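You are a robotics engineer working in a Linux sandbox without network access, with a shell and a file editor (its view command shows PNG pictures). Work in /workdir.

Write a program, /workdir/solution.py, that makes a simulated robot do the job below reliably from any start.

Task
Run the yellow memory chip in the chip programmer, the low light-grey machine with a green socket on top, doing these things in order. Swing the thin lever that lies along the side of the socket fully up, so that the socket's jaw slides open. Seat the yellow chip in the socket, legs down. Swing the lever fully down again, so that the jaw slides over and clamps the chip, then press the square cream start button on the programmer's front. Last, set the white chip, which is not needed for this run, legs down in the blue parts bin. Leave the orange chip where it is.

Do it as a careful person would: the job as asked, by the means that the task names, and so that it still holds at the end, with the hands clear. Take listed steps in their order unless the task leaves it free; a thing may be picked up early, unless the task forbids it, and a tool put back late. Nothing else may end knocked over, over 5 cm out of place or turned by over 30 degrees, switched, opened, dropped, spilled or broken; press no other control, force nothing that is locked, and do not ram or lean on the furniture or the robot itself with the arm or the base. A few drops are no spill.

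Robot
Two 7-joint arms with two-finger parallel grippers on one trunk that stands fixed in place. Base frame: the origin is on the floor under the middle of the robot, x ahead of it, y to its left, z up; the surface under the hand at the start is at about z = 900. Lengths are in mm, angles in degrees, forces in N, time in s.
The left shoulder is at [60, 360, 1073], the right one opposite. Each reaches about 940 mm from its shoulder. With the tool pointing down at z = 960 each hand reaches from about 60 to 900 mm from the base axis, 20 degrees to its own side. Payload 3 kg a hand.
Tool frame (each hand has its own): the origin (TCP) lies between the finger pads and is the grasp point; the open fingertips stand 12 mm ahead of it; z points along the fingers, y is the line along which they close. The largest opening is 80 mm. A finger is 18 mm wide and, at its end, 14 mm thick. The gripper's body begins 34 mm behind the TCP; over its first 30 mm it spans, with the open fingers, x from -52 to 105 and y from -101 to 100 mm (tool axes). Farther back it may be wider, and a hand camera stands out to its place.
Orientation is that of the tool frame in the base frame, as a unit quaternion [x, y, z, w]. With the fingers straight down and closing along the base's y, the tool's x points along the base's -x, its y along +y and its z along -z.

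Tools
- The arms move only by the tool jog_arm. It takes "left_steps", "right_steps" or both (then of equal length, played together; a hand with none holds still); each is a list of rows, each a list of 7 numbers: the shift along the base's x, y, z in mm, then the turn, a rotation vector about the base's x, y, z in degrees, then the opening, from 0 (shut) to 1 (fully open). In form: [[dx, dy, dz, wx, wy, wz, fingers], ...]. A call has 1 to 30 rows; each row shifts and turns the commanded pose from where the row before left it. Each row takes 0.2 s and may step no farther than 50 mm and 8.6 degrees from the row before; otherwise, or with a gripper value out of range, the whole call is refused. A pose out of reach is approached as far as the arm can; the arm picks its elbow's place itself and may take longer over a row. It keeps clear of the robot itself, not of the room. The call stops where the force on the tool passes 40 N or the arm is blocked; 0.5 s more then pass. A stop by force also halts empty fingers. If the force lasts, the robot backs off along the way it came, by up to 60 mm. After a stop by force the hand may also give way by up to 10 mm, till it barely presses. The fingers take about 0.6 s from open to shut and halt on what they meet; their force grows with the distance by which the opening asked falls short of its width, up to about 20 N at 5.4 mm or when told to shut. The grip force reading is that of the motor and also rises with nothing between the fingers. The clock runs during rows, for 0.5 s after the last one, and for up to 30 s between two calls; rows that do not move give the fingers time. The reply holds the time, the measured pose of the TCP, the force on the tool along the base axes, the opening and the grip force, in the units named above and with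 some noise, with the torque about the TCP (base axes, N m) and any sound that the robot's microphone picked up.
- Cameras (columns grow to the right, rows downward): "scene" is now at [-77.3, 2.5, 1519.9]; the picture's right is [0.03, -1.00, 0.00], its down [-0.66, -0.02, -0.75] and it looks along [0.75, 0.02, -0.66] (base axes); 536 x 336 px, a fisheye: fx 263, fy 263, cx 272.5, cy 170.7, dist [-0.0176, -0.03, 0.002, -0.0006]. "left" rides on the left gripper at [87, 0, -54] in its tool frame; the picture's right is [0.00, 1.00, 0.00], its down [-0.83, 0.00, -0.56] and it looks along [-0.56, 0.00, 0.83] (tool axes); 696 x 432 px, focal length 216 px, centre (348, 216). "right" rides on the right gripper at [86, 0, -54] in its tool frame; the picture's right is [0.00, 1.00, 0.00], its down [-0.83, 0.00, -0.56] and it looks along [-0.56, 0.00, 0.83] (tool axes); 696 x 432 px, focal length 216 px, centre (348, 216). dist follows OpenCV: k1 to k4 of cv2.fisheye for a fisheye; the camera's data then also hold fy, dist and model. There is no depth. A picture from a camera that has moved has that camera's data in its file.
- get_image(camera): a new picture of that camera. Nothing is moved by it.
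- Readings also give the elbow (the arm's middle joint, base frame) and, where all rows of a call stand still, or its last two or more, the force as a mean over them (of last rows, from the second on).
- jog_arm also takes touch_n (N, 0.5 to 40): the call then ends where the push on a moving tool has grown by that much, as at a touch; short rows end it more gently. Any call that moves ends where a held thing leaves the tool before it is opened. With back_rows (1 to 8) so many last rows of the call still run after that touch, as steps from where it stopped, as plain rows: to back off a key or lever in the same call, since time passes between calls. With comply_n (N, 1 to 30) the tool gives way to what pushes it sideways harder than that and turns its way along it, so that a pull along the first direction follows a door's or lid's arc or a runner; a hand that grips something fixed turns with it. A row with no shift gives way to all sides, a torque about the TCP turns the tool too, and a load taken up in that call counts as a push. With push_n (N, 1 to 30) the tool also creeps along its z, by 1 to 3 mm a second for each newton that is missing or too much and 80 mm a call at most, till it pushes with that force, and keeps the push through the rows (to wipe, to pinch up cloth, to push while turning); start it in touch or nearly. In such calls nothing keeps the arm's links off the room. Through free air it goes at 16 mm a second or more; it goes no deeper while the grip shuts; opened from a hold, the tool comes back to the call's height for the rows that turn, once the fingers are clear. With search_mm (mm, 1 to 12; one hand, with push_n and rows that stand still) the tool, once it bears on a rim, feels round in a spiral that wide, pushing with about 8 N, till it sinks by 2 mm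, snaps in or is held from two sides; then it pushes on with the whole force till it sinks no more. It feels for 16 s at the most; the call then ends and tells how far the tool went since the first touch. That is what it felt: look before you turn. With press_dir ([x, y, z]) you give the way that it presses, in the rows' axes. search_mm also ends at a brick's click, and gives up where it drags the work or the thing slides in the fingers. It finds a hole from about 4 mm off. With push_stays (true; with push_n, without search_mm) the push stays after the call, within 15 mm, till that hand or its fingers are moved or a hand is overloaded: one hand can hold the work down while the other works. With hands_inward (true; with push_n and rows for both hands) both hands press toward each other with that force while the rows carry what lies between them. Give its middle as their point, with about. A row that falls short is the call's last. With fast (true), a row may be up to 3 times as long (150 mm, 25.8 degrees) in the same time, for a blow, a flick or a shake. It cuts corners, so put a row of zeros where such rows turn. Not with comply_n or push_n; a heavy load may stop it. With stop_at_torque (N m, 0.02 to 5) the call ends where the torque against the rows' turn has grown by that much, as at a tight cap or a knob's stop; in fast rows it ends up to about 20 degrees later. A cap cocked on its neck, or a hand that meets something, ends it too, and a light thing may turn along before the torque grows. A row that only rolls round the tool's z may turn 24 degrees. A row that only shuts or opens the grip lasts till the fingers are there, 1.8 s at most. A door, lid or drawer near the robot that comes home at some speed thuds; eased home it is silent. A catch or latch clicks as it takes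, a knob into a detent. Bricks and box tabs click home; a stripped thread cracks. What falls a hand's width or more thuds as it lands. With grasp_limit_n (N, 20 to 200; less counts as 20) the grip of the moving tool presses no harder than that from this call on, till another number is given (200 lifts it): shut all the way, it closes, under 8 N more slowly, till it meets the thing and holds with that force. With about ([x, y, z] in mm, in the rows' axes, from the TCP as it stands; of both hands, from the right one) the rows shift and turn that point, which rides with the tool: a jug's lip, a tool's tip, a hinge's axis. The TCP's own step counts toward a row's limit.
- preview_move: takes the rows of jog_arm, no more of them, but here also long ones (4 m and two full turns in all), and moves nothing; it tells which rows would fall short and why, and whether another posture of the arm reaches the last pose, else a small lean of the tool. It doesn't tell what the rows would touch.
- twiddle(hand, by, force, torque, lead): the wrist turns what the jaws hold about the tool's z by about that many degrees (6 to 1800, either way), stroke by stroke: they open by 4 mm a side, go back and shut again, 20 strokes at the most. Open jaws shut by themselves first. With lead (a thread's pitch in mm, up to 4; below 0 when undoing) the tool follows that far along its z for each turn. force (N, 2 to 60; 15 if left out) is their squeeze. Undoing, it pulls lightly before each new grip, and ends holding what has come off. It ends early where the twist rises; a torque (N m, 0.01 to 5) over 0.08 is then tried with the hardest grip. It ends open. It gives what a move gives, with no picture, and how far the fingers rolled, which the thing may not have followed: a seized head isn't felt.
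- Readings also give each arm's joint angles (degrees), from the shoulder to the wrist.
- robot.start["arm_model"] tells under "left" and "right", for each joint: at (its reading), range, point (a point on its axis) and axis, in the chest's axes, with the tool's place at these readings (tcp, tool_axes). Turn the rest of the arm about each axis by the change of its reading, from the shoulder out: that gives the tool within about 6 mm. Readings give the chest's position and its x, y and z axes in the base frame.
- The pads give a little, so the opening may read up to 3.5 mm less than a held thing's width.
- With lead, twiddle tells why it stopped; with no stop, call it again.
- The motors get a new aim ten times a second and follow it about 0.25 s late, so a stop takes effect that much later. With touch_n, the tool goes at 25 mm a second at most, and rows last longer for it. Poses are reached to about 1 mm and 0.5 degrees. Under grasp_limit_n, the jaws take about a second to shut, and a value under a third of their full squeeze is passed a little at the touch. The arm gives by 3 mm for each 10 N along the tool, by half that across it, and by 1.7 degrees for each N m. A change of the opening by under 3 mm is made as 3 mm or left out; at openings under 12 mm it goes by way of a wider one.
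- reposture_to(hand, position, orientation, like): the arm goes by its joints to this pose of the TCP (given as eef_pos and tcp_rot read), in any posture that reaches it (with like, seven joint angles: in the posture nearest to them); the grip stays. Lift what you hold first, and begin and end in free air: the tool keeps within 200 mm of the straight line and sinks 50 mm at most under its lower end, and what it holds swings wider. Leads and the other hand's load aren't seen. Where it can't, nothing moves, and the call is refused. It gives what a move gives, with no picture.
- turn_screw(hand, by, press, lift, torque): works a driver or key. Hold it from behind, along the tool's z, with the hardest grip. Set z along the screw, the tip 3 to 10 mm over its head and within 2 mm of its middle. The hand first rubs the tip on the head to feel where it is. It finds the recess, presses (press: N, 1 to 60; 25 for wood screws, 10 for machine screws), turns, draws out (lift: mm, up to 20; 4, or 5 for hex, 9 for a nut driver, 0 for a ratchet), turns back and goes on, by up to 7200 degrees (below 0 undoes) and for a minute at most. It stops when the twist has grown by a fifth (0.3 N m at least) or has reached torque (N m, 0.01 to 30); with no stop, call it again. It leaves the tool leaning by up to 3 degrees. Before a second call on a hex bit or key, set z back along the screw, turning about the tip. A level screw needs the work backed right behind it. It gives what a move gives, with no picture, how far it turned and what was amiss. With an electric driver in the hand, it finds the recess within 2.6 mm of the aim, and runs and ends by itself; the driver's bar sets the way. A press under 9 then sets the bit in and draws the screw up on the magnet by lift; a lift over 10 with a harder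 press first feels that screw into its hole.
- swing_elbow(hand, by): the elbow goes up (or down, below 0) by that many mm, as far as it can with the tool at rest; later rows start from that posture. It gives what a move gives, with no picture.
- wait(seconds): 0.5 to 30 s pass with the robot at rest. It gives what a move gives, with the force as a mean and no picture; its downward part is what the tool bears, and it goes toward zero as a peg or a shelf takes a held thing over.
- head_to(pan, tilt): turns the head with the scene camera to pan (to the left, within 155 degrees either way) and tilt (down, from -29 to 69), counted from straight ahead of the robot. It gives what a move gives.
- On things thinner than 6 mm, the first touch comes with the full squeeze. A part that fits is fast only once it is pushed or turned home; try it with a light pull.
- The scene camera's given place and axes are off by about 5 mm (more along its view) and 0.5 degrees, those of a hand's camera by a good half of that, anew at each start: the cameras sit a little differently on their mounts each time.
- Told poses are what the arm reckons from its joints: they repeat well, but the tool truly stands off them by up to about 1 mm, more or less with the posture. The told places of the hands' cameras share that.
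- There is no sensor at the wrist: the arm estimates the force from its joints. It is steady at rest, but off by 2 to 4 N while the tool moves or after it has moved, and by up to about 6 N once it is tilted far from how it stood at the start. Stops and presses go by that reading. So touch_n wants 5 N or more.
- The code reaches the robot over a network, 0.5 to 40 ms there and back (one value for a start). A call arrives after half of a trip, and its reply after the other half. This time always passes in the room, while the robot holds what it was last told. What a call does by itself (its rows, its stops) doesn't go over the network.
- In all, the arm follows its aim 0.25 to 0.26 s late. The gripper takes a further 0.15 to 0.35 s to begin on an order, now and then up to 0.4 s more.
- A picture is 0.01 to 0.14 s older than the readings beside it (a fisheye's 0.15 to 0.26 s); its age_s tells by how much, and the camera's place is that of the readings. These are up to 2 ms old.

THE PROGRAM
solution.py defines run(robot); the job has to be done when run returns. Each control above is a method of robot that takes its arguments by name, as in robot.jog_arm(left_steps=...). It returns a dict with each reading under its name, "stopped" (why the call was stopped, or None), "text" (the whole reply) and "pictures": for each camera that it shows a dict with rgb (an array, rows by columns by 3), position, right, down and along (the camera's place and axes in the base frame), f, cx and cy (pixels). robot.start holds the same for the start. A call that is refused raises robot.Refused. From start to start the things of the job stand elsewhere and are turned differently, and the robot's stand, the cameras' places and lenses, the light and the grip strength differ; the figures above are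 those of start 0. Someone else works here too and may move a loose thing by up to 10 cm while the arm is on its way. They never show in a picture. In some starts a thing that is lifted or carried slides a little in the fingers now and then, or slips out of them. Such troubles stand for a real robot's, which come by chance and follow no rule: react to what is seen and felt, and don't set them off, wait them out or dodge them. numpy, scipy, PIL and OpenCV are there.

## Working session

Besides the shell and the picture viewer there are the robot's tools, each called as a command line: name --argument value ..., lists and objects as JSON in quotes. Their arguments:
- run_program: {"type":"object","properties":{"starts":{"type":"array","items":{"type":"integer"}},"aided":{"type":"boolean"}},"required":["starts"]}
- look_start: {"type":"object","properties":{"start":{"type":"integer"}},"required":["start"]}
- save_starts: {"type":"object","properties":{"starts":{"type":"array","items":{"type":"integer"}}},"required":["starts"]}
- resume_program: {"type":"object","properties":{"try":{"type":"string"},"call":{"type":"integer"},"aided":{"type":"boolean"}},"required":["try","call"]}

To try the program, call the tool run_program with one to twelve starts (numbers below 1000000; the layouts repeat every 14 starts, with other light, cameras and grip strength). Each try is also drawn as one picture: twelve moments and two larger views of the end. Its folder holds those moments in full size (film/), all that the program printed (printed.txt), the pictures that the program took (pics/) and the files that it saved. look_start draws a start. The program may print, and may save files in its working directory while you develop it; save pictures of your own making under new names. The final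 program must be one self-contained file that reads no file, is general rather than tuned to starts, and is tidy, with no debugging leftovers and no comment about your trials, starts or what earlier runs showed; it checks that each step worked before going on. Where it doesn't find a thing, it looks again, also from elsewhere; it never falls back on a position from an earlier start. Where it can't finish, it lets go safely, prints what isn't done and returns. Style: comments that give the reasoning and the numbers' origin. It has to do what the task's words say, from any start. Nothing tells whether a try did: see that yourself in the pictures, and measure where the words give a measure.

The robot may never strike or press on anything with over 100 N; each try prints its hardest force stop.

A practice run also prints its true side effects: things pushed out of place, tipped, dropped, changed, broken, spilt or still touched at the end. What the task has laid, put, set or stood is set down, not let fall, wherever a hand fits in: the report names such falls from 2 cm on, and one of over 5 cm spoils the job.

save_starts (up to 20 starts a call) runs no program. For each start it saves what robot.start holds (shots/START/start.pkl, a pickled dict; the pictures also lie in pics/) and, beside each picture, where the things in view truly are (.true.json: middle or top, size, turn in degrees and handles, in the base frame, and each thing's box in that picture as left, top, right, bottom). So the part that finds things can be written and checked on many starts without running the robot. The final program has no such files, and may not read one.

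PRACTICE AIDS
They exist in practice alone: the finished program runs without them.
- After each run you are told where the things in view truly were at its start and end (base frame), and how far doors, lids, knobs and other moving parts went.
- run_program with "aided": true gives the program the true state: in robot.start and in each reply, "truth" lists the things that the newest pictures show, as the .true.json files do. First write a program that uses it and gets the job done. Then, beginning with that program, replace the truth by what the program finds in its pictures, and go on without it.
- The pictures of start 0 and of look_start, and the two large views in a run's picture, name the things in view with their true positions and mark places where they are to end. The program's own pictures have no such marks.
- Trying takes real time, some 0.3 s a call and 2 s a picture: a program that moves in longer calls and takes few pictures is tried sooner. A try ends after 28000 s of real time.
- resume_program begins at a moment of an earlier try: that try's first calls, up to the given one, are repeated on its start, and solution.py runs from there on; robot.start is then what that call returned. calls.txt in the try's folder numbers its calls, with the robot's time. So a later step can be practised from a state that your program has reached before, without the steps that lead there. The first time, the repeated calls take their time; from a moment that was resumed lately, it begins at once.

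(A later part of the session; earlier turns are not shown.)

run_program --starts '[3,4,5,6,7,10,11,12,13]' --aided true

```text
start 3: the program ran to its end; ended at 161 s after 118 calls; force stops 0; side effects: none; picture: runs/010_start3/film.png
truly, at the start (base frame, mm): socket lever middle [695.0, -682.0, 972.0], turned to 85.0 degrees (shut 0.0, open 85.0); boot memory chip middle [354.0, -283.0, 905.0], turned -135.0 degrees; chip socket top [742.0, -672.0, 964.0], turned -135.0 degrees; chip programmer start button middle [645.0, -665.0, 933.0], slid to -0.0 (shut 0.0, open 3.0); blank memory chip middle [658.0, 21.0, 905.0], turned -45.0 degrees; parts bin top [617.0, -164.0, 904.0], turned -126.0 degrees; circuit board middle [209.0, -803.0, 905.0], turned -135.0 degrees; rechargeable cell middle [261.0, -692.0, 907.0], turned -135.0 degrees; rechargeable cell middle [288.0, -718.0, 907.0], turned -135.0 degrees; air nozzle middle [308.0, -781.0, 913.0], turned -135.0 degrees; air nozzle middle [343.0, -746.0, 913.0], turned -135.0 degrees; ultrasonic bath start button middle [312.0, -905.0, 933.0], slid to -0.0 (shut 0.0, open 3.0); flux brush middle [283.0, -877.0, 905.0], turned -135.0 degrees; sponge middle [110.0, -951.0, 916.0]; bath cup middle [417.0, -926.0, 1001.0], turned -45.0 degrees; ultrasonic bath middle [417.0, -926.0, 954.0], turned -45.0 degrees
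truly, at the end (base frame, mm): socket lever middle [696.0, -683.0, 972.0], turned to 84.9 degrees (shut 0.0, open 85.0); boot memory chip middle [742.0, -670.0, 969.0], turned -135.0 degrees; chip socket top [743.0, -672.0, 964.0], turned -135.0 degrees; chip programmer start button middle [645.0, -666.0, 933.0], slid to -0.0 (shut 0.0, open 3.0); blank memory chip middle [615.0, -164.0, 909.0], turned -93.0 degrees; parts bin top [617.0, -164.0, 904.0], turned -126.0 degrees; test memory chip middle [619.0, -343.0, 905.0], turned -135.0 degrees; resistor substrate middle [795.0, -252.0, 909.0], turned -135.0 degrees; resistor substrate middle [840.0, -206.0, 909.0], turned -135.0 degrees; black work tray top [863.0, -184.0, 903.0], turned -135.0 degrees; resistor substrate middle [885.0, -161.0, 909.0], turned -135.0 degrees; resistance tester start button middle [906.0, -311.0, 933.0], slid to -0.0 (shut 0.0, open 3.0); chip eraser start button middle [754.0, -463.0, 933.0], slid to -0.0 (shut 0.0, open 3.0); resistor substrate middle [931.0, -116.0, 909.0], turned -135.0 degrees; eraser drawer middle [840.0, -465.0, 973.0], slid to 0.0 (shut 0.0, open 115.0)
truly, parts that move: socket lever turns from 0 (shut) to 85 (open) degrees: 85 at the start, -0 to 85 on the way, 84.9 at the end; chip programmer start button slides from 0 (shut) to 3 (open) mm: -0 at the start, -0 to 3 on the way, -0 at the end; ultrasonic bath start button slides from 0 (shut) to 3 (open) mm: -0 at the start, -0 to -0 on the way, -0 at the end; socket jaw slides from 0 (shut) to 4 (open) mm: 4.3 at the start, -0 to 4.3 on the way, 4.3 at the end; chip eraser start button slides from 0 (shut) to 3 (open) mm: -0 at the start, -0 to -0 on the way, -0 at the end; eraser drawer slides from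 0 (shut) to 115 (open) mm: 0 at the start, 0 to 0 on the way, 0 at the end; cell charger start button slides from 0 (shut) to 3 (open) mm: -0 at the start, -0 to -0 on the way, -0 at the end; trim stage start button slides from 0 (shut) to 3 (open) mm: -0 at the start, -0 to -0 on the way, -0 at the end

start 4: the program ran to its end; ended at 159 s after 118 calls; force stops 0; side effects: none; picture: runs/010_start4/film.png
truly, at the start (base frame, mm): socket lever middle [695.0, -682.0, 972.0], turned to 85.0 degrees (shut 0.0, open 85.0); boot memory chip middle [354.0, -283.0, 905.0], turned -135.0 degrees; chip socket top [742.0, -672.0, 964.0], turned -135.0 degrees; chip programmer start button middle [645.0, -665.0, 933.0], slid to -0.0 (shut 0.0, open 3.0); blank memory chip middle [651.0, 37.0, 905.0], turned 8.0 degrees; parts bin top [595.0, -139.0, 904.0], turned -88.0 degrees; circuit board middle [209.0, -803.0, 905.0], turned -135.0 degrees; rechargeable cell middle [261.0, -692.0, 907.0], turned -135.0 degrees; rechargeable cell middle [288.0, -718.0, 907.0], turned -135.0 degrees; air nozzle middle [308.0, -781.0, 913.0], turned -135.0 degrees; air nozzle middle [343.0, -746.0, 913.0], turned -135.0 degrees; ultrasonic bath start button middle [312.0, -905.0, 933.0], slid to -0.0 (shut 0.0, open 3.0); flux brush middle [283.0, -877.0, 905.0], turned -135.0 degrees; sponge middle [110.0, -951.0, 916.0]; bath cup middle [417.0, -926.0, 1001.0], turned -45.0 degrees; ultrasonic bath middle [417.0, -926.0, 954.0], turned -45.0 degrees
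truly, at the end (base frame, mm): socket lever middle [696.0, -684.0, 972.0], turned to 84.9 degrees (shut 0.0, open 85.0); boot memory chip middle [741.0, -671.0, 969.0], turned -134.0 degrees; chip socket top [743.0, -673.0, 964.0], turned -134.0 degrees; chip programmer start button middle [645.0, -667.0, 933.0], slid to -0.0 (shut 0.0, open 3.0); blank memory chip middle [596.0, -140.0, 909.0], turned -56.0 degrees; parts bin top [595.0, -139.0, 904.0], turned -88.0 degrees; test memory chip middle [619.0, -343.0, 905.0], turned -135.0 degrees; resistor substrate middle [795.0, -252.0, 909.0], turned -135.0 degrees; resistor substrate middle [840.0, -206.0, 909.0], turned -135.0 degrees; black work tray top [863.0, -184.0, 903.0], turned -135.0 degrees; resistor substrate middle [885.0, -161.0, 909.0], turned -135.0 degrees; resistor substrate middle [931.0, -116.0, 909.0], turned -135.0 degrees; resistance tester start button middle [906.0, -311.0, 933.0], slid to -0.0 (shut 0.0, open 3.0); chip eraser start button middle [754.0, -463.0, 933.0], slid to -0.0 (shut 0.0, open 3.0); eraser drawer middle [840.0, -465.0, 973.0], slid to 0.0 (shut 0.0, open 115.0)
truly, parts that move: socket lever turns from 0 (shut) to 85 (open) degrees: 85 at the start, -0 to 85 on the way, 84.9 at the end; chip programmer start button slides from 0 (shut) to 3 (open) mm: -0 at the start, -0 to 3 on the way, -0 at the end; ultrasonic bath start button slides from 0 (shut) to 3 (open) mm: -0 at the start, -0 to -0 on the way, -0 at the end; socket jaw slides from 0 (shut) to 4 (open) mm: 4.3 at the start, -0 to 4.3 on the way, 4.3 at the end; chip eraser start button slides from 0 (shut) to 3 (open) mm: -0 at the start, -0 to -0 on the way, -0 at the end; eraser drawer slides from 0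 (shut) to 115 (open) mm: 0 at the start, 0 to 0 on the way, 0 at the end; cell charger start button slides from 0 (shut) to 3 (open) mm: -0 at the start, -0 to -0 on the way, -0 at the end; trim stage start button slides from 0 (shut) to 3 (open) mm: -0 at the start, -0 to -0 on the way, -0 at the end

start 5: the program ran to its end; ended at 161 s after 118 calls; force stops 0; side effects: none; picture: runs/010_start5/film.png
truly, at the start (base frame, mm): socket lever middle [696.0, -682.0, 972.0], turned to 85.0 degrees (shut 0.0, open 85.0); boot memory chip middle [354.0, -283.0, 905.0], turned -135.0 degrees; chip socket top [743.0, -671.0, 964.0], turned -135.0 degrees; chip programmer start button middle [645.0, -664.0, 933.0], slid to -0.0 (shut 0.0, open 3.0); blank memory chip middle [648.0, 28.0, 905.0], turned -1.0 degrees; parts bin top [590.0, -109.0, 904.0], turned 154.0 degrees; circuit board middle [209.0, -802.0, 905.0], turned -135.0 degrees; rechargeable cell middle [261.0, -692.0, 907.0], turned -135.0 degrees; rechargeable cell middle [288.0, -718.0, 907.0], turned -135.0 degrees; air nozzle middle [308.0, -781.0, 913.0], turned -135.0 degrees; air nozzle middle [343.0, -746.0, 913.0], turned -135.0 degrees; ultrasonic bath start button middle [313.0, -905.0, 933.0], slid to -0.0 (shut 0.0, open 3.0); flux brush middle [283.0, -877.0, 905.0], turned -135.0 degrees; bath cup middle [418.0, -926.0, 1001.0], turned -45.0 degrees; sponge middle [110.0, -951.0, 916.0]; ultrasonic bath middle [418.0, -926.0, 954.0], turned -45.0 degrees
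truly, at the end (base frame, mm): socket lever middle [695.0, -682.0, 972.0], turned to 84.9 degrees (shut 0.0, open 85.0); boot memory chip middle [741.0, -671.0, 969.0], turned -135.0 degrees; chip socket top [742.0, -672.0, 964.0], turned -135.0 degrees; chip programmer start button middle [645.0, -665.0, 933.0], slid to -0.0 (shut 0.0, open 3.0); blank memory chip middle [589.0, -109.0, 909.0], turned 7.0 degrees; parts bin top [590.0, -109.0, 904.0], turned 154.0 degrees; test memory chip middle [619.0, -343.0, 905.0], turned -135.0 degrees; resistor substrate middle [795.0, -251.0, 909.0], turned -135.0 degrees; resistor substrate middle [840.0, -206.0, 909.0], turned -135.0 degrees; black work tray top [863.0, -184.0, 903.0], turned -135.0 degrees; resistor substrate middle [885.0, -161.0, 909.0], turned -135.0 degrees; resistor substrate middle [931.0, -116.0, 909.0], turned -135.0 degrees; chip eraser start button middle [755.0, -463.0, 933.0], slid to -0.0 (shut 0.0, open 3.0)
truly, parts that move: socket lever turns from 0 (shut) to 85 (open) degrees: 85 at the start, -0 to 85 on the way, 84.9 at the end; chip programmer start button slides from 0 (shut) to 3 (open) mm: -0 at the start, -0 to 3 on the way, -0 at the end; ultrasonic bath start button slides from 0 (shut) to 3 (open) mm: -0 at the start, -0 to -0 on the way, -0 at the end; socket jaw slides from 0 (shut) to 4 (open) mm: 4.3 at the start, 0 to 4.3 on the way, 4.3 at the end; chip eraser start button slides from 0 (shut) to 3 (open) mm: -0 at the start, -0 to -0 on the way, -0 at the end; eraser drawer slides from 0 (shut) to 115 (open) mm: 0 at the start, 0 to 0 on the way, 0 at the end; cell charger start button slides from 0 (shut) to 3 (open) mm: -0 at the start, -0 to -0 on the way, -0 at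 the end; trim stage start button slides from 0 (shut) to 3 (open) mm: -0 at the start, -0 to -0 on the way, -0 at the end

start 6: the program ran to its end; ended at 188 s after 136 calls; force stops 0; side effects: memory chip was dropped, not set down; blank memory chip was let fall 10 cm into its place; picture: runs/010_start6/film.png
truly, at the start (base frame, mm): socket lever middle [696.0, -682.0, 972.0], turned to 85.0 degrees (shut 0.0, open 85.0); boot memory chip middle [354.0, -288.0, 905.0], turned 96.0 degrees; chip socket top [743.0, -671.0, 964.0], turned -135.0 degrees; chip programmer start button middle [645.0, -664.0, 933.0], slid to -0.0 (shut 0.0, open 3.0); blank memory chip middle [671.0, 31.0, 905.0], turned 147.0 degrees; parts bin top [619.0, -123.0, 904.0], turned -149.0 degrees; rechargeable cell middle [261.0, -692.0, 907.0], turned -135.0 degrees; rechargeable cell middle [288.0, -718.0, 907.0], turned -135.0 degrees; test memory chip middle [619.0, -343.0, 905.0], turned -135.0 degrees; air nozzle middle [343.0, -746.0, 913.0], turned -135.0 degrees; air nozzle middle [308.0, -781.0, 913.0], turned -135.0 degrees; cell charger start button middle [525.0, -806.0, 933.0], slid to -0.0 (shut 0.0, open 3.0); chip eraser start button middle [755.0, -463.0, 933.0], slid to -0.0 (shut 0.0, open 3.0)
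truly, at the end (base frame, mm): socket lever middle [696.0, -685.0, 972.0], turned to 84.9 degrees (shut 0.0, open 85.0); boot memory chip middle [742.0, -672.0, 969.0], turned -134.0 degrees; chip socket top [743.0, -674.0, 964.0], turned -134.0 degrees; chip programmer start button middle [645.0, -669.0, 933.0], slid to -0.0 (shut 0.0, open 3.0); blank memory chip middle [605.0, -159.0, 912.0], turned -33.0 degrees; parts bin top [621.0, -202.0, 904.0], turned -148.0 degrees; rechargeable cell middle [261.0, -692.0, 907.0], turned -135.0 degrees; rechargeable cell middle [288.0, -718.0, 907.0], turned -135.0 degrees; air nozzle middle [343.0, -746.0, 913.0], turned -135.0 degrees; air nozzle middle [308.0, -781.0, 913.0], turned -135.0 degrees; circuit board middle [209.0, -802.0, 905.0], turned -135.0 degrees; flux brush middle [283.0, -877.0, 905.0], turned -135.0 degrees; ultrasonic bath start button middle [313.0, -905.0, 933.0], slid to -0.0 (shut 0.0, open 3.0); bath cup middle [418.0, -926.0, 1001.0], turned -45.0 degrees; cell charger start button middle [525.0, -806.0, 933.0], slid to -0.0 (shut 0.0, open 3.0); ultrasonic bath middle [418.0, -926.0, 954.0], turned -45.0 degrees
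truly, parts that move: socket lever turns from 0 (shut) to 85 (open) degrees: 85 at the start, -0 to 85 on the way, 84.9 at the end; chip programmer start button slides from 0 (shut) to 3 (open) mm: -0 at the start, -0 to 3 on the way, -0 at the end; cell charger start button slides from 0 (shut) to 3 (open) mm: -0 at the start, -0 to -0 on the way, -0 at the end; chip eraser start button slides from 0 (shut) to 3 (open) mm: -0 at the start, -0 to -0 on the way, -0 at the end; socket jaw slides from 0 (shut) to 4 (open) mm: 4.3 at the start, -0 to 4.3 on the way, 4.3 at the end; eraser drawer slides from 0 (shut) to 115 (open) mm: 0 at the start, 0 to 0 on the way, 0 at the end; trim stage start button slides from 0 (shut) to 3 (open) mm: -0 at the start, -0 to -0 on the way, -0 at the end; resistance tester start button slides from 0 (shut) to 3 (open) mm: -0 at the start, -0 to -0 on the way, -0 at the end
Not done: the white chip was not found

start 7: the program ran to its end; ended at 153 s after 117 calls; force stops 0; side effects: memory chip was dropped, not set down; blank memory chip was let fall 10 cm into its place; picture: runs/010_start7/film.png
truly, at the start (base frame, mm): socket lever middle [695.0, -682.0, 972.0], turned to 85.0 degrees (shut 0.0, open 85.0); boot memory chip middle [354.0, -283.0, 905.0], turned -135.0 degrees; chip socket top [742.0, -672.0, 964.0], turned -135.0 degrees; chip programmer start button middle [645.0, -665.0, 933.0], slid to -0.0 (shut 0.0, open 3.0); blank memory chip middle [652.0, 6.0, 905.0], turned 11.0 degrees; parts bin top [517.0, -227.0, 904.0], turned -82.0 degrees; circuit board middle [209.0, -803.0, 905.0], turned -135.0 degrees; rechargeable cell middle [261.0, -692.0, 907.0], turned -135.0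 degrees; rechargeable cell middle [288.0, -718.0, 907.0], turned -135.0 degrees; air nozzle middle [308.0, -781.0, 913.0], turned -135.0 degrees; ultrasonic bath start button middle [312.0, -905.0, 933.0], slid to -0.0 (shut 0.0, open 3.0); air nozzle middle [343.0, -746.0, 913.0], turned -135.0 degrees; flux brush middle [283.0, -877.0, 905.0], turned -135.0 degrees; bath cup middle [417.0, -926.0, 1001.0], turned -45.0 degrees; sponge middle [110.0, -951.0, 916.0]; ultrasonic bath middle [417.0, -926.0, 954.0], turned -45.0 degrees
truly, at the end (base frame, mm): socket lever middle [695.0, -683.0, 972.0], turned to 84.9 degrees (shut 0.0, open 85.0); boot memory chip middle [740.0, -671.0, 969.0], turned -135.0 degrees; chip socket top [742.0, -672.0, 964.0], turned -135.0 degrees; chip programmer start button middle [644.0, -666.0, 933.0], slid to -0.0 (shut 0.0, open 3.0); blank memory chip middle [514.0, -229.0, 909.0], turned -31.0 degrees; parts bin top [517.0, -227.0, 904.0], turned -81.0 degrees; test memory chip middle [619.0, -343.0, 905.0], turned -135.0 degrees; resistor substrate middle [795.0, -252.0, 909.0], turned -135.0 degrees; resistor substrate middle [840.0, -206.0, 909.0], turned -135.0 degrees; chip eraser start button middle [754.0, -463.0, 933.0], slid to -0.0 (shut 0.0, open 3.0); black work tray top [863.0, -184.0, 903.0], turned -135.0 degrees; resistor substrate middle [885.0, -161.0, 909.0], turned -135.0 degrees; eraser drawer middle [840.0, -465.0, 973.0], slid to 0.0 (shut 0.0, open 115.0); resistance tester start button middle [906.0, -311.0, 933.0], slid to -0.0 (shut 0.0, open 3.0); resistor substrate middle [931.0, -116.0, 909.0], turned -135.0 degrees
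truly, parts that move: socket lever turns from 0 (shut) to 85 (open) degrees: 85 at the start, -0 to 85 on the way, 84.9 at the end; chip programmer start button slides from 0 (shut) to 3 (open) mm: -0 at the start, -0 to 3 on the way, -0 at the end; ultrasonic bath start button slides from 0 (shut) to 3 (open) mm: -0 at the start, -0 to -0 on the way, -0 at the end; socket jaw slides from 0 (shut) to 4 (open) mm: 4.3 at the start, -0 to 4.3 on the way, 4.3 at the end; chip eraser start button slides from 0 (shut) to 3 (open) mm: -0 at the start, -0 to -0 on the way, -0 at the end; eraser drawer slides from 0 (shut) to 115 (open) mm: 0 at the start, 0 to 0 on the way, 0 at the end; cell charger start button slides from 0 (shut) to 3 (open) mm: -0 at the start, -0 to -0 on the way, -0 at the end; trim stage start button slides from 0 (shut) to 3 (open) mm: -0 at the start, -0 to -0 on the way, -0 at the end
Not done: no grasp

start 10: the program ran to its end; ended at 97 s after 69 calls; force stops 0; side effects: memory chip is still touched; picture: runs/010_start10/film.png
truly, at the start (base frame, mm): boot memory chip middle [311.0, -298.0, 905.0], turned 79.0 degrees; chip socket top [707.0, -707.0, 964.0], turned -135.0 degrees; chip programmer start button middle [610.0, -700.0, 933.0], slid to -0.0 (shut 0.0, open 3.0); blank memory chip middle [622.0, -14.0, 905.0], turned -45.0 degrees; parts bin top [514.0, -272.0, 904.0], turned 41.0 degrees; air nozzle middle [308.0, -781.0, 913.0], turned -135.0 degrees; rechargeable cell middle [226.0, -727.0, 907.0], turned -135.0 degrees; test memory chip middle [584.0, -378.0, 905.0], turned -135.0 degrees; rechargeable cell middle [253.0, -754.0, 907.0], turned -135.0 degrees; cell charger start button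 middle [490.0, -841.0, 933.0], slid to -0.0 (shut 0.0, open 3.0); resistor substrate middle [760.0, -287.0, 909.0], turned -135.0 degrees; air nozzle middle [273.0, -817.0, 913.0], turned -135.0 degrees; chip eraser start button middle [719.0, -498.0, 933.0], slid to -0.0 (shut 0.0, open 3.0); resistor substrate middle [805.0, -242.0, 909.0], turned -135.0 degrees; socket jaw middle [714.0, -713.0, 967.0], slid to 4.3 (shut 0.0, open 4.0); black work tray top [827.0, -219.0, 903.0], turned -135.0 degrees
truly, at the end (base frame, mm): socket lever middle [678.0, -736.0, 996.0], turned to 0.0 degrees (shut 0.0, open 85.0); boot memory chip middle [697.0, -699.0, 1018.0], turned -134.0 degrees; chip socket top [707.0, -707.0, 964.0], turned -135.0 degrees; blank memory chip middle [622.0, -14.0, 905.0], turned -45.0 degrees; parts bin top [514.0, -272.0, 904.0], turned 41.0 degrees; socket jaw middle [716.0, -717.0, 967.0], slid to 0.0 (shut 0.0, open 4.0); chip programmer middle [718.0, -718.0, 937.0], turned -45.0 degrees; chip programmer plug middle [826.0, -825.0, 1030.0], turned -135.0 degrees; chip programmer cord middle [797.0, -811.0, 931.0]; programmer data cord middle [858.0, -763.0, 955.0]; cell charger middle [570.0, -852.0, 934.0], turned -45.0 degrees; chip eraser start button middle [719.0, -498.0, 933.0], slid to -0.0 (shut 0.0, open 3.0); chip eraser middle [835.0, -530.0, 967.0], turned -45.0 degrees; eraser drawer middle [805.0, -500.0, 973.0], slid to 0.0 (shut 0.0, open 115.0); cell charger plug middle [685.0, -967.0, 1030.0], turned -135.0 degrees; chip eraser cord middle [942.0, -651.0, 929.0]
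truly, parts that move: chip programmer start button slides from 0 (shut) to 3 (open) mm: -0 at the start, -0 to -0 on the way, -0 at the end; cell charger start button slides from 0 (shut) to 3 (open) mm: -0 at the start, -0 to -0 on the way, -0 at the end; chip eraser start button slides from 0 (shut) to 3 (open) mm: -0 at the start, -0 to -0 on the way, -0 at the end; socket jaw slides from 0 (shut) to 4 (open) mm: 4.3 at the start, -0 to 4.3 on the way, 0 at the end; eraser drawer slides from 0 (shut) to 115 (open) mm: 0 at the start, 0 to 0 on the way, 0 at the end; socket lever turns from 0 (shut) to 85 (open) degrees: 85 at the start, -0 to 85 on the way, 0 at the end
Not done: the arm did not reach its pose

start 11: the program ran to its end; ended at 135 s after 114 calls; force stops 0; side effects: none; picture: runs/010_start11/film.png
truly, at the start (base frame, mm): socket lever middle [660.0, -717.0, 972.0], turned to 85.0 degrees (shut 0.0, open 85.0); boot memory chip middle [313.0, -296.0, 905.0], turned -140.0 degrees; chip socket top [707.0, -707.0, 964.0], turned -135.0 degrees; chip programmer start button middle [610.0, -700.0, 933.0], slid to -0.0 (shut 0.0, open 3.0); blank memory chip middle [622.0, -14.0, 905.0], turned -45.0 degrees; parts bin top [463.0, -314.0, 904.0], turned 56.0 degrees; test memory chip middle [584.0, -378.0, 905.0], turned -135.0 degrees; chip eraser start button middle [719.0, -498.0, 933.0], slid to -0.0 (shut 0.0, open 3.0)
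truly, at the end (base frame, mm): boot memory chip middle [313.0, -296.0, 905.0], turned -140.0 degrees; blank memory chip middle [622.0, -14.0, 905.0], turned -45.0 degrees; parts bin top [505.0, -266.0, 904.0], turned 56.0 degrees; test memory chip middle [584.0, -378.0, 905.0], turned -135.0 degrees
truly, parts that move: socket lever turns from 0 (shut) to 85 (open) degrees: 85 at the start, -0 to 85 on the way, 0 at the end; chip programmer start button slides from 0 (shut) to 3 (open) mm: -0 at the start, -0 to -0 on the way, -0 at the end; chip eraser start button slides from 0 (shut) to 3 (open) mm: -0 at the start, -0 to -0 on the way, -0 at the end; socket jaw slides from 0 (shut) to 4 (open) mm: 4.3 at the start, -0 to 4.3 on the way, 0 at the end; eraser drawer slides from 0 (shut) to 115 (open) mm: 0 at the start, 0 to 0 on the way, 0 at the end; cell charger start button slides from 0 (shut) to 3 (open) mm: -0 at the start, -0 to -0 on the way, -0 at the end
Not done: the yellow chip is not seated

start 12: the program ran to its end; ended at 194 s after 140 calls; force stops 0; side effects: none; picture: runs/010_start12/film.png
truly, at the start (base frame, mm): socket lever middle [696.0, -682.0, 972.0], turned to 85.0 degrees (shut 0.0, open 85.0); boot memory chip middle [329.0, -282.0, 905.0], turned -52.0 degrees; chip socket top [743.0, -671.0, 964.0], turned -135.0 degrees; chip programmer start button middle [645.0, -664.0, 933.0], slid to -0.0 (shut 0.0, open 3.0); blank memory chip middle [643.0, 24.0, 905.0], turned 143.0 degrees; parts bin top [481.0, -219.0, 904.0], turned 120.0 degrees; circuit board middle [209.0, -802.0, 905.0], turned -135.0 degrees; rechargeable cell middle [261.0, -692.0, 907.0], turned -135.0 degrees; rechargeable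 cell middle [288.0, -718.0, 907.0], turned -135.0 degrees; air nozzle middle [308.0, -781.0, 913.0], turned -135.0 degrees; air nozzle middle [343.0, -746.0, 913.0], turned -135.0 degrees; ultrasonic bath start button middle [313.0, -905.0, 933.0], slid to -0.0 (shut 0.0, open 3.0); flux brush middle [283.0, -877.0, 905.0], turned -135.0 degrees; bath cup middle [418.0, -926.0, 1001.0], turned -45.0 degrees; sponge middle [110.0, -951.0, 916.0]; ultrasonic bath middle [418.0, -926.0, 954.0], turned -45.0 degrees
truly, at the end (base frame, mm): chip socket top [743.0, -673.0, 964.0], turned -134.0 degrees; chip programmer start button middle [645.0, -667.0, 933.0], slid to -0.0 (shut 0.0, open 3.0); blank memory chip middle [481.0, -221.0, 909.0], turned 153.0 degrees; parts bin top [481.0, -219.0, 904.0], turned 120.0 degrees; test memory chip middle [619.0, -343.0, 905.0], turned -135.0 degrees; resistor substrate middle [795.0, -251.0, 909.0], turned -135.0 degrees; chip eraser start button middle [755.0, -463.0, 933.0], slid to -0.0 (shut 0.0, open 3.0); resistor substrate middle [840.0, -206.0, 909.0], turned -135.0 degrees; black work tray top [863.0, -184.0, 903.0], turned -135.0 degrees
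truly, parts that move: socket lever turns from 0 (shut) to 85 (open) degrees: 85 at the start, 0 to 85 on the way, 84.9 at the end; chip programmer start button slides from 0 (shut) to 3 (open) mm: -0 at the start, -0 to 3 on the way, -0 at the end; ultrasonic bath start button slides from 0 (shut) to 3 (open) mm: -0 at the start, -0 to -0 on the way, -0 at the end; socket jaw slides from 0 (shut) to 4 (open) mm: 4.3 at the start, 0 to 4.3 on the way, 4.3 at the end; chip eraser start button slides from 0 (shut) to 3 (open) mm: -0 at the start, -0 to -0 on the way, -0 at the end; eraser drawer slides from 0 (shut) to 115 (open) mm: 0 at the start, 0 to 0 on the way, 0 at the end; cell charger start button slides from 0 (shut) to 3 (open) mm: -0 at the start, -0 to -0 on the way, -0 at the end; resistance tester start button slides from 0 (shut) to 3 (open) mm: -0 at the start, -0 to -0 on the way, -0 at the end

start 13: the program ran to its end; ended at 161 s after 118 calls; force stops 0; side effects: none; picture: runs/010_start13/film.png
truly, at the start (base frame, mm): socket lever middle [696.0, -682.0, 972.0], turned to 85.0 degrees (shut 0.0, open 85.0); boot memory chip middle [354.0, -283.0, 905.0], turned -135.0 degrees; chip socket top [743.0, -671.0, 964.0], turned -135.0 degrees; chip programmer start button middle [645.0, -664.0, 933.0], slid to -0.0 (shut 0.0, open 3.0); blank memory chip middle [662.0, 10.0, 905.0], turned -177.0 degrees; parts bin top [557.0, -174.0, 904.0], turned -146.0 degrees; circuit board middle [209.0, -802.0, 905.0], turned -135.0 degrees; rechargeable cell middle [261.0, -692.0, 907.0], turned -135.0 degrees; rechargeable cell middle [288.0, -718.0, 907.0], turned -135.0 degrees; air nozzle middle [308.0, -781.0,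 913.0], turned -135.0 degrees; air nozzle middle [343.0, -746.0, 913.0], turned -135.0 degrees; ultrasonic bath start button middle [313.0, -905.0, 933.0], slid to -0.0 (shut 0.0, open 3.0); flux brush middle [283.0, -877.0, 905.0], turned -135.0 degrees; sponge middle [110.0, -951.0, 916.0]; bath cup middle [418.0, -926.0, 1001.0], turned -45.0 degrees; ultrasonic bath middle [418.0, -926.0, 954.0], turned -45.0 degrees
truly, at the end (base frame, mm): boot memory chip middle [741.0, -672.0, 969.0], turned -134.0 degrees; chip socket top [743.0, -673.0, 964.0], turned -134.0 degrees; chip programmer start button middle [645.0, -668.0, 933.0], slid to -0.0 (shut 0.0, open 3.0); blank memory chip middle [558.0, -176.0, 909.0], turned -179.0 degrees; parts bin top [557.0, -174.0, 904.0], turned -146.0 degrees; test memory chip middle [619.0, -343.0, 905.0], turned -135.0 degrees; resistor substrate middle [795.0, -251.0, 909.0], turned -135.0 degrees; resistor substrate middle [840.0, -206.0, 909.0], turned -135.0 degrees; black work tray top [863.0, -184.0, 903.0], turned -135.0 degrees; resistor substrate middle [885.0, -161.0, 909.0], turned -135.0 degrees; chip eraser start button middle [755.0, -463.0, 933.0], slid to -0.0 (shut 0.0, open 3.0); eraser drawer middle [840.0, -465.0, 973.0], slid to 0.0 (shut 0.0, open 115.0); resistor substrate middle [931.0, -116.0, 909.0], turned -135.0 degrees
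truly, parts that move: socket lever turns from 0 (shut) to 85 (open) degrees: 85 at the start, 0 to 85 on the way, 84.9 at the end; chip programmer start button slides from 0 (shut) to 3 (open) mm: -0 at the start, -0 to 2.9 on the way, -0 at the end; ultrasonic bath start button slides from 0 (shut) to 3 (open) mm: -0 at the start, -0 to -0 on the way, -0 at the end; socket jaw slides from 0 (shut) to 4 (open) mm: 4.3 at the start, 0 to 4.3 on the way, 4.3 at the end; chip eraser start button slides from 0 (shut) to 3 (open) mm: -0 at the start, -0 to -0 on the way, -0 at the end; eraser drawer slides from 0 (shut) to 115 (open) mm: 0 at the start, 0 to 0 on the way, 0 at the end; cell charger start button slides from 0 (shut) to 3 (open) mm: -0 at the start, -0 to -0 on the way, -0 at the end; trim stage start button slides from 0 (shut) to 3 (open) mm: -0 at the start, -0 to -0 on the way, -0 at the end
```

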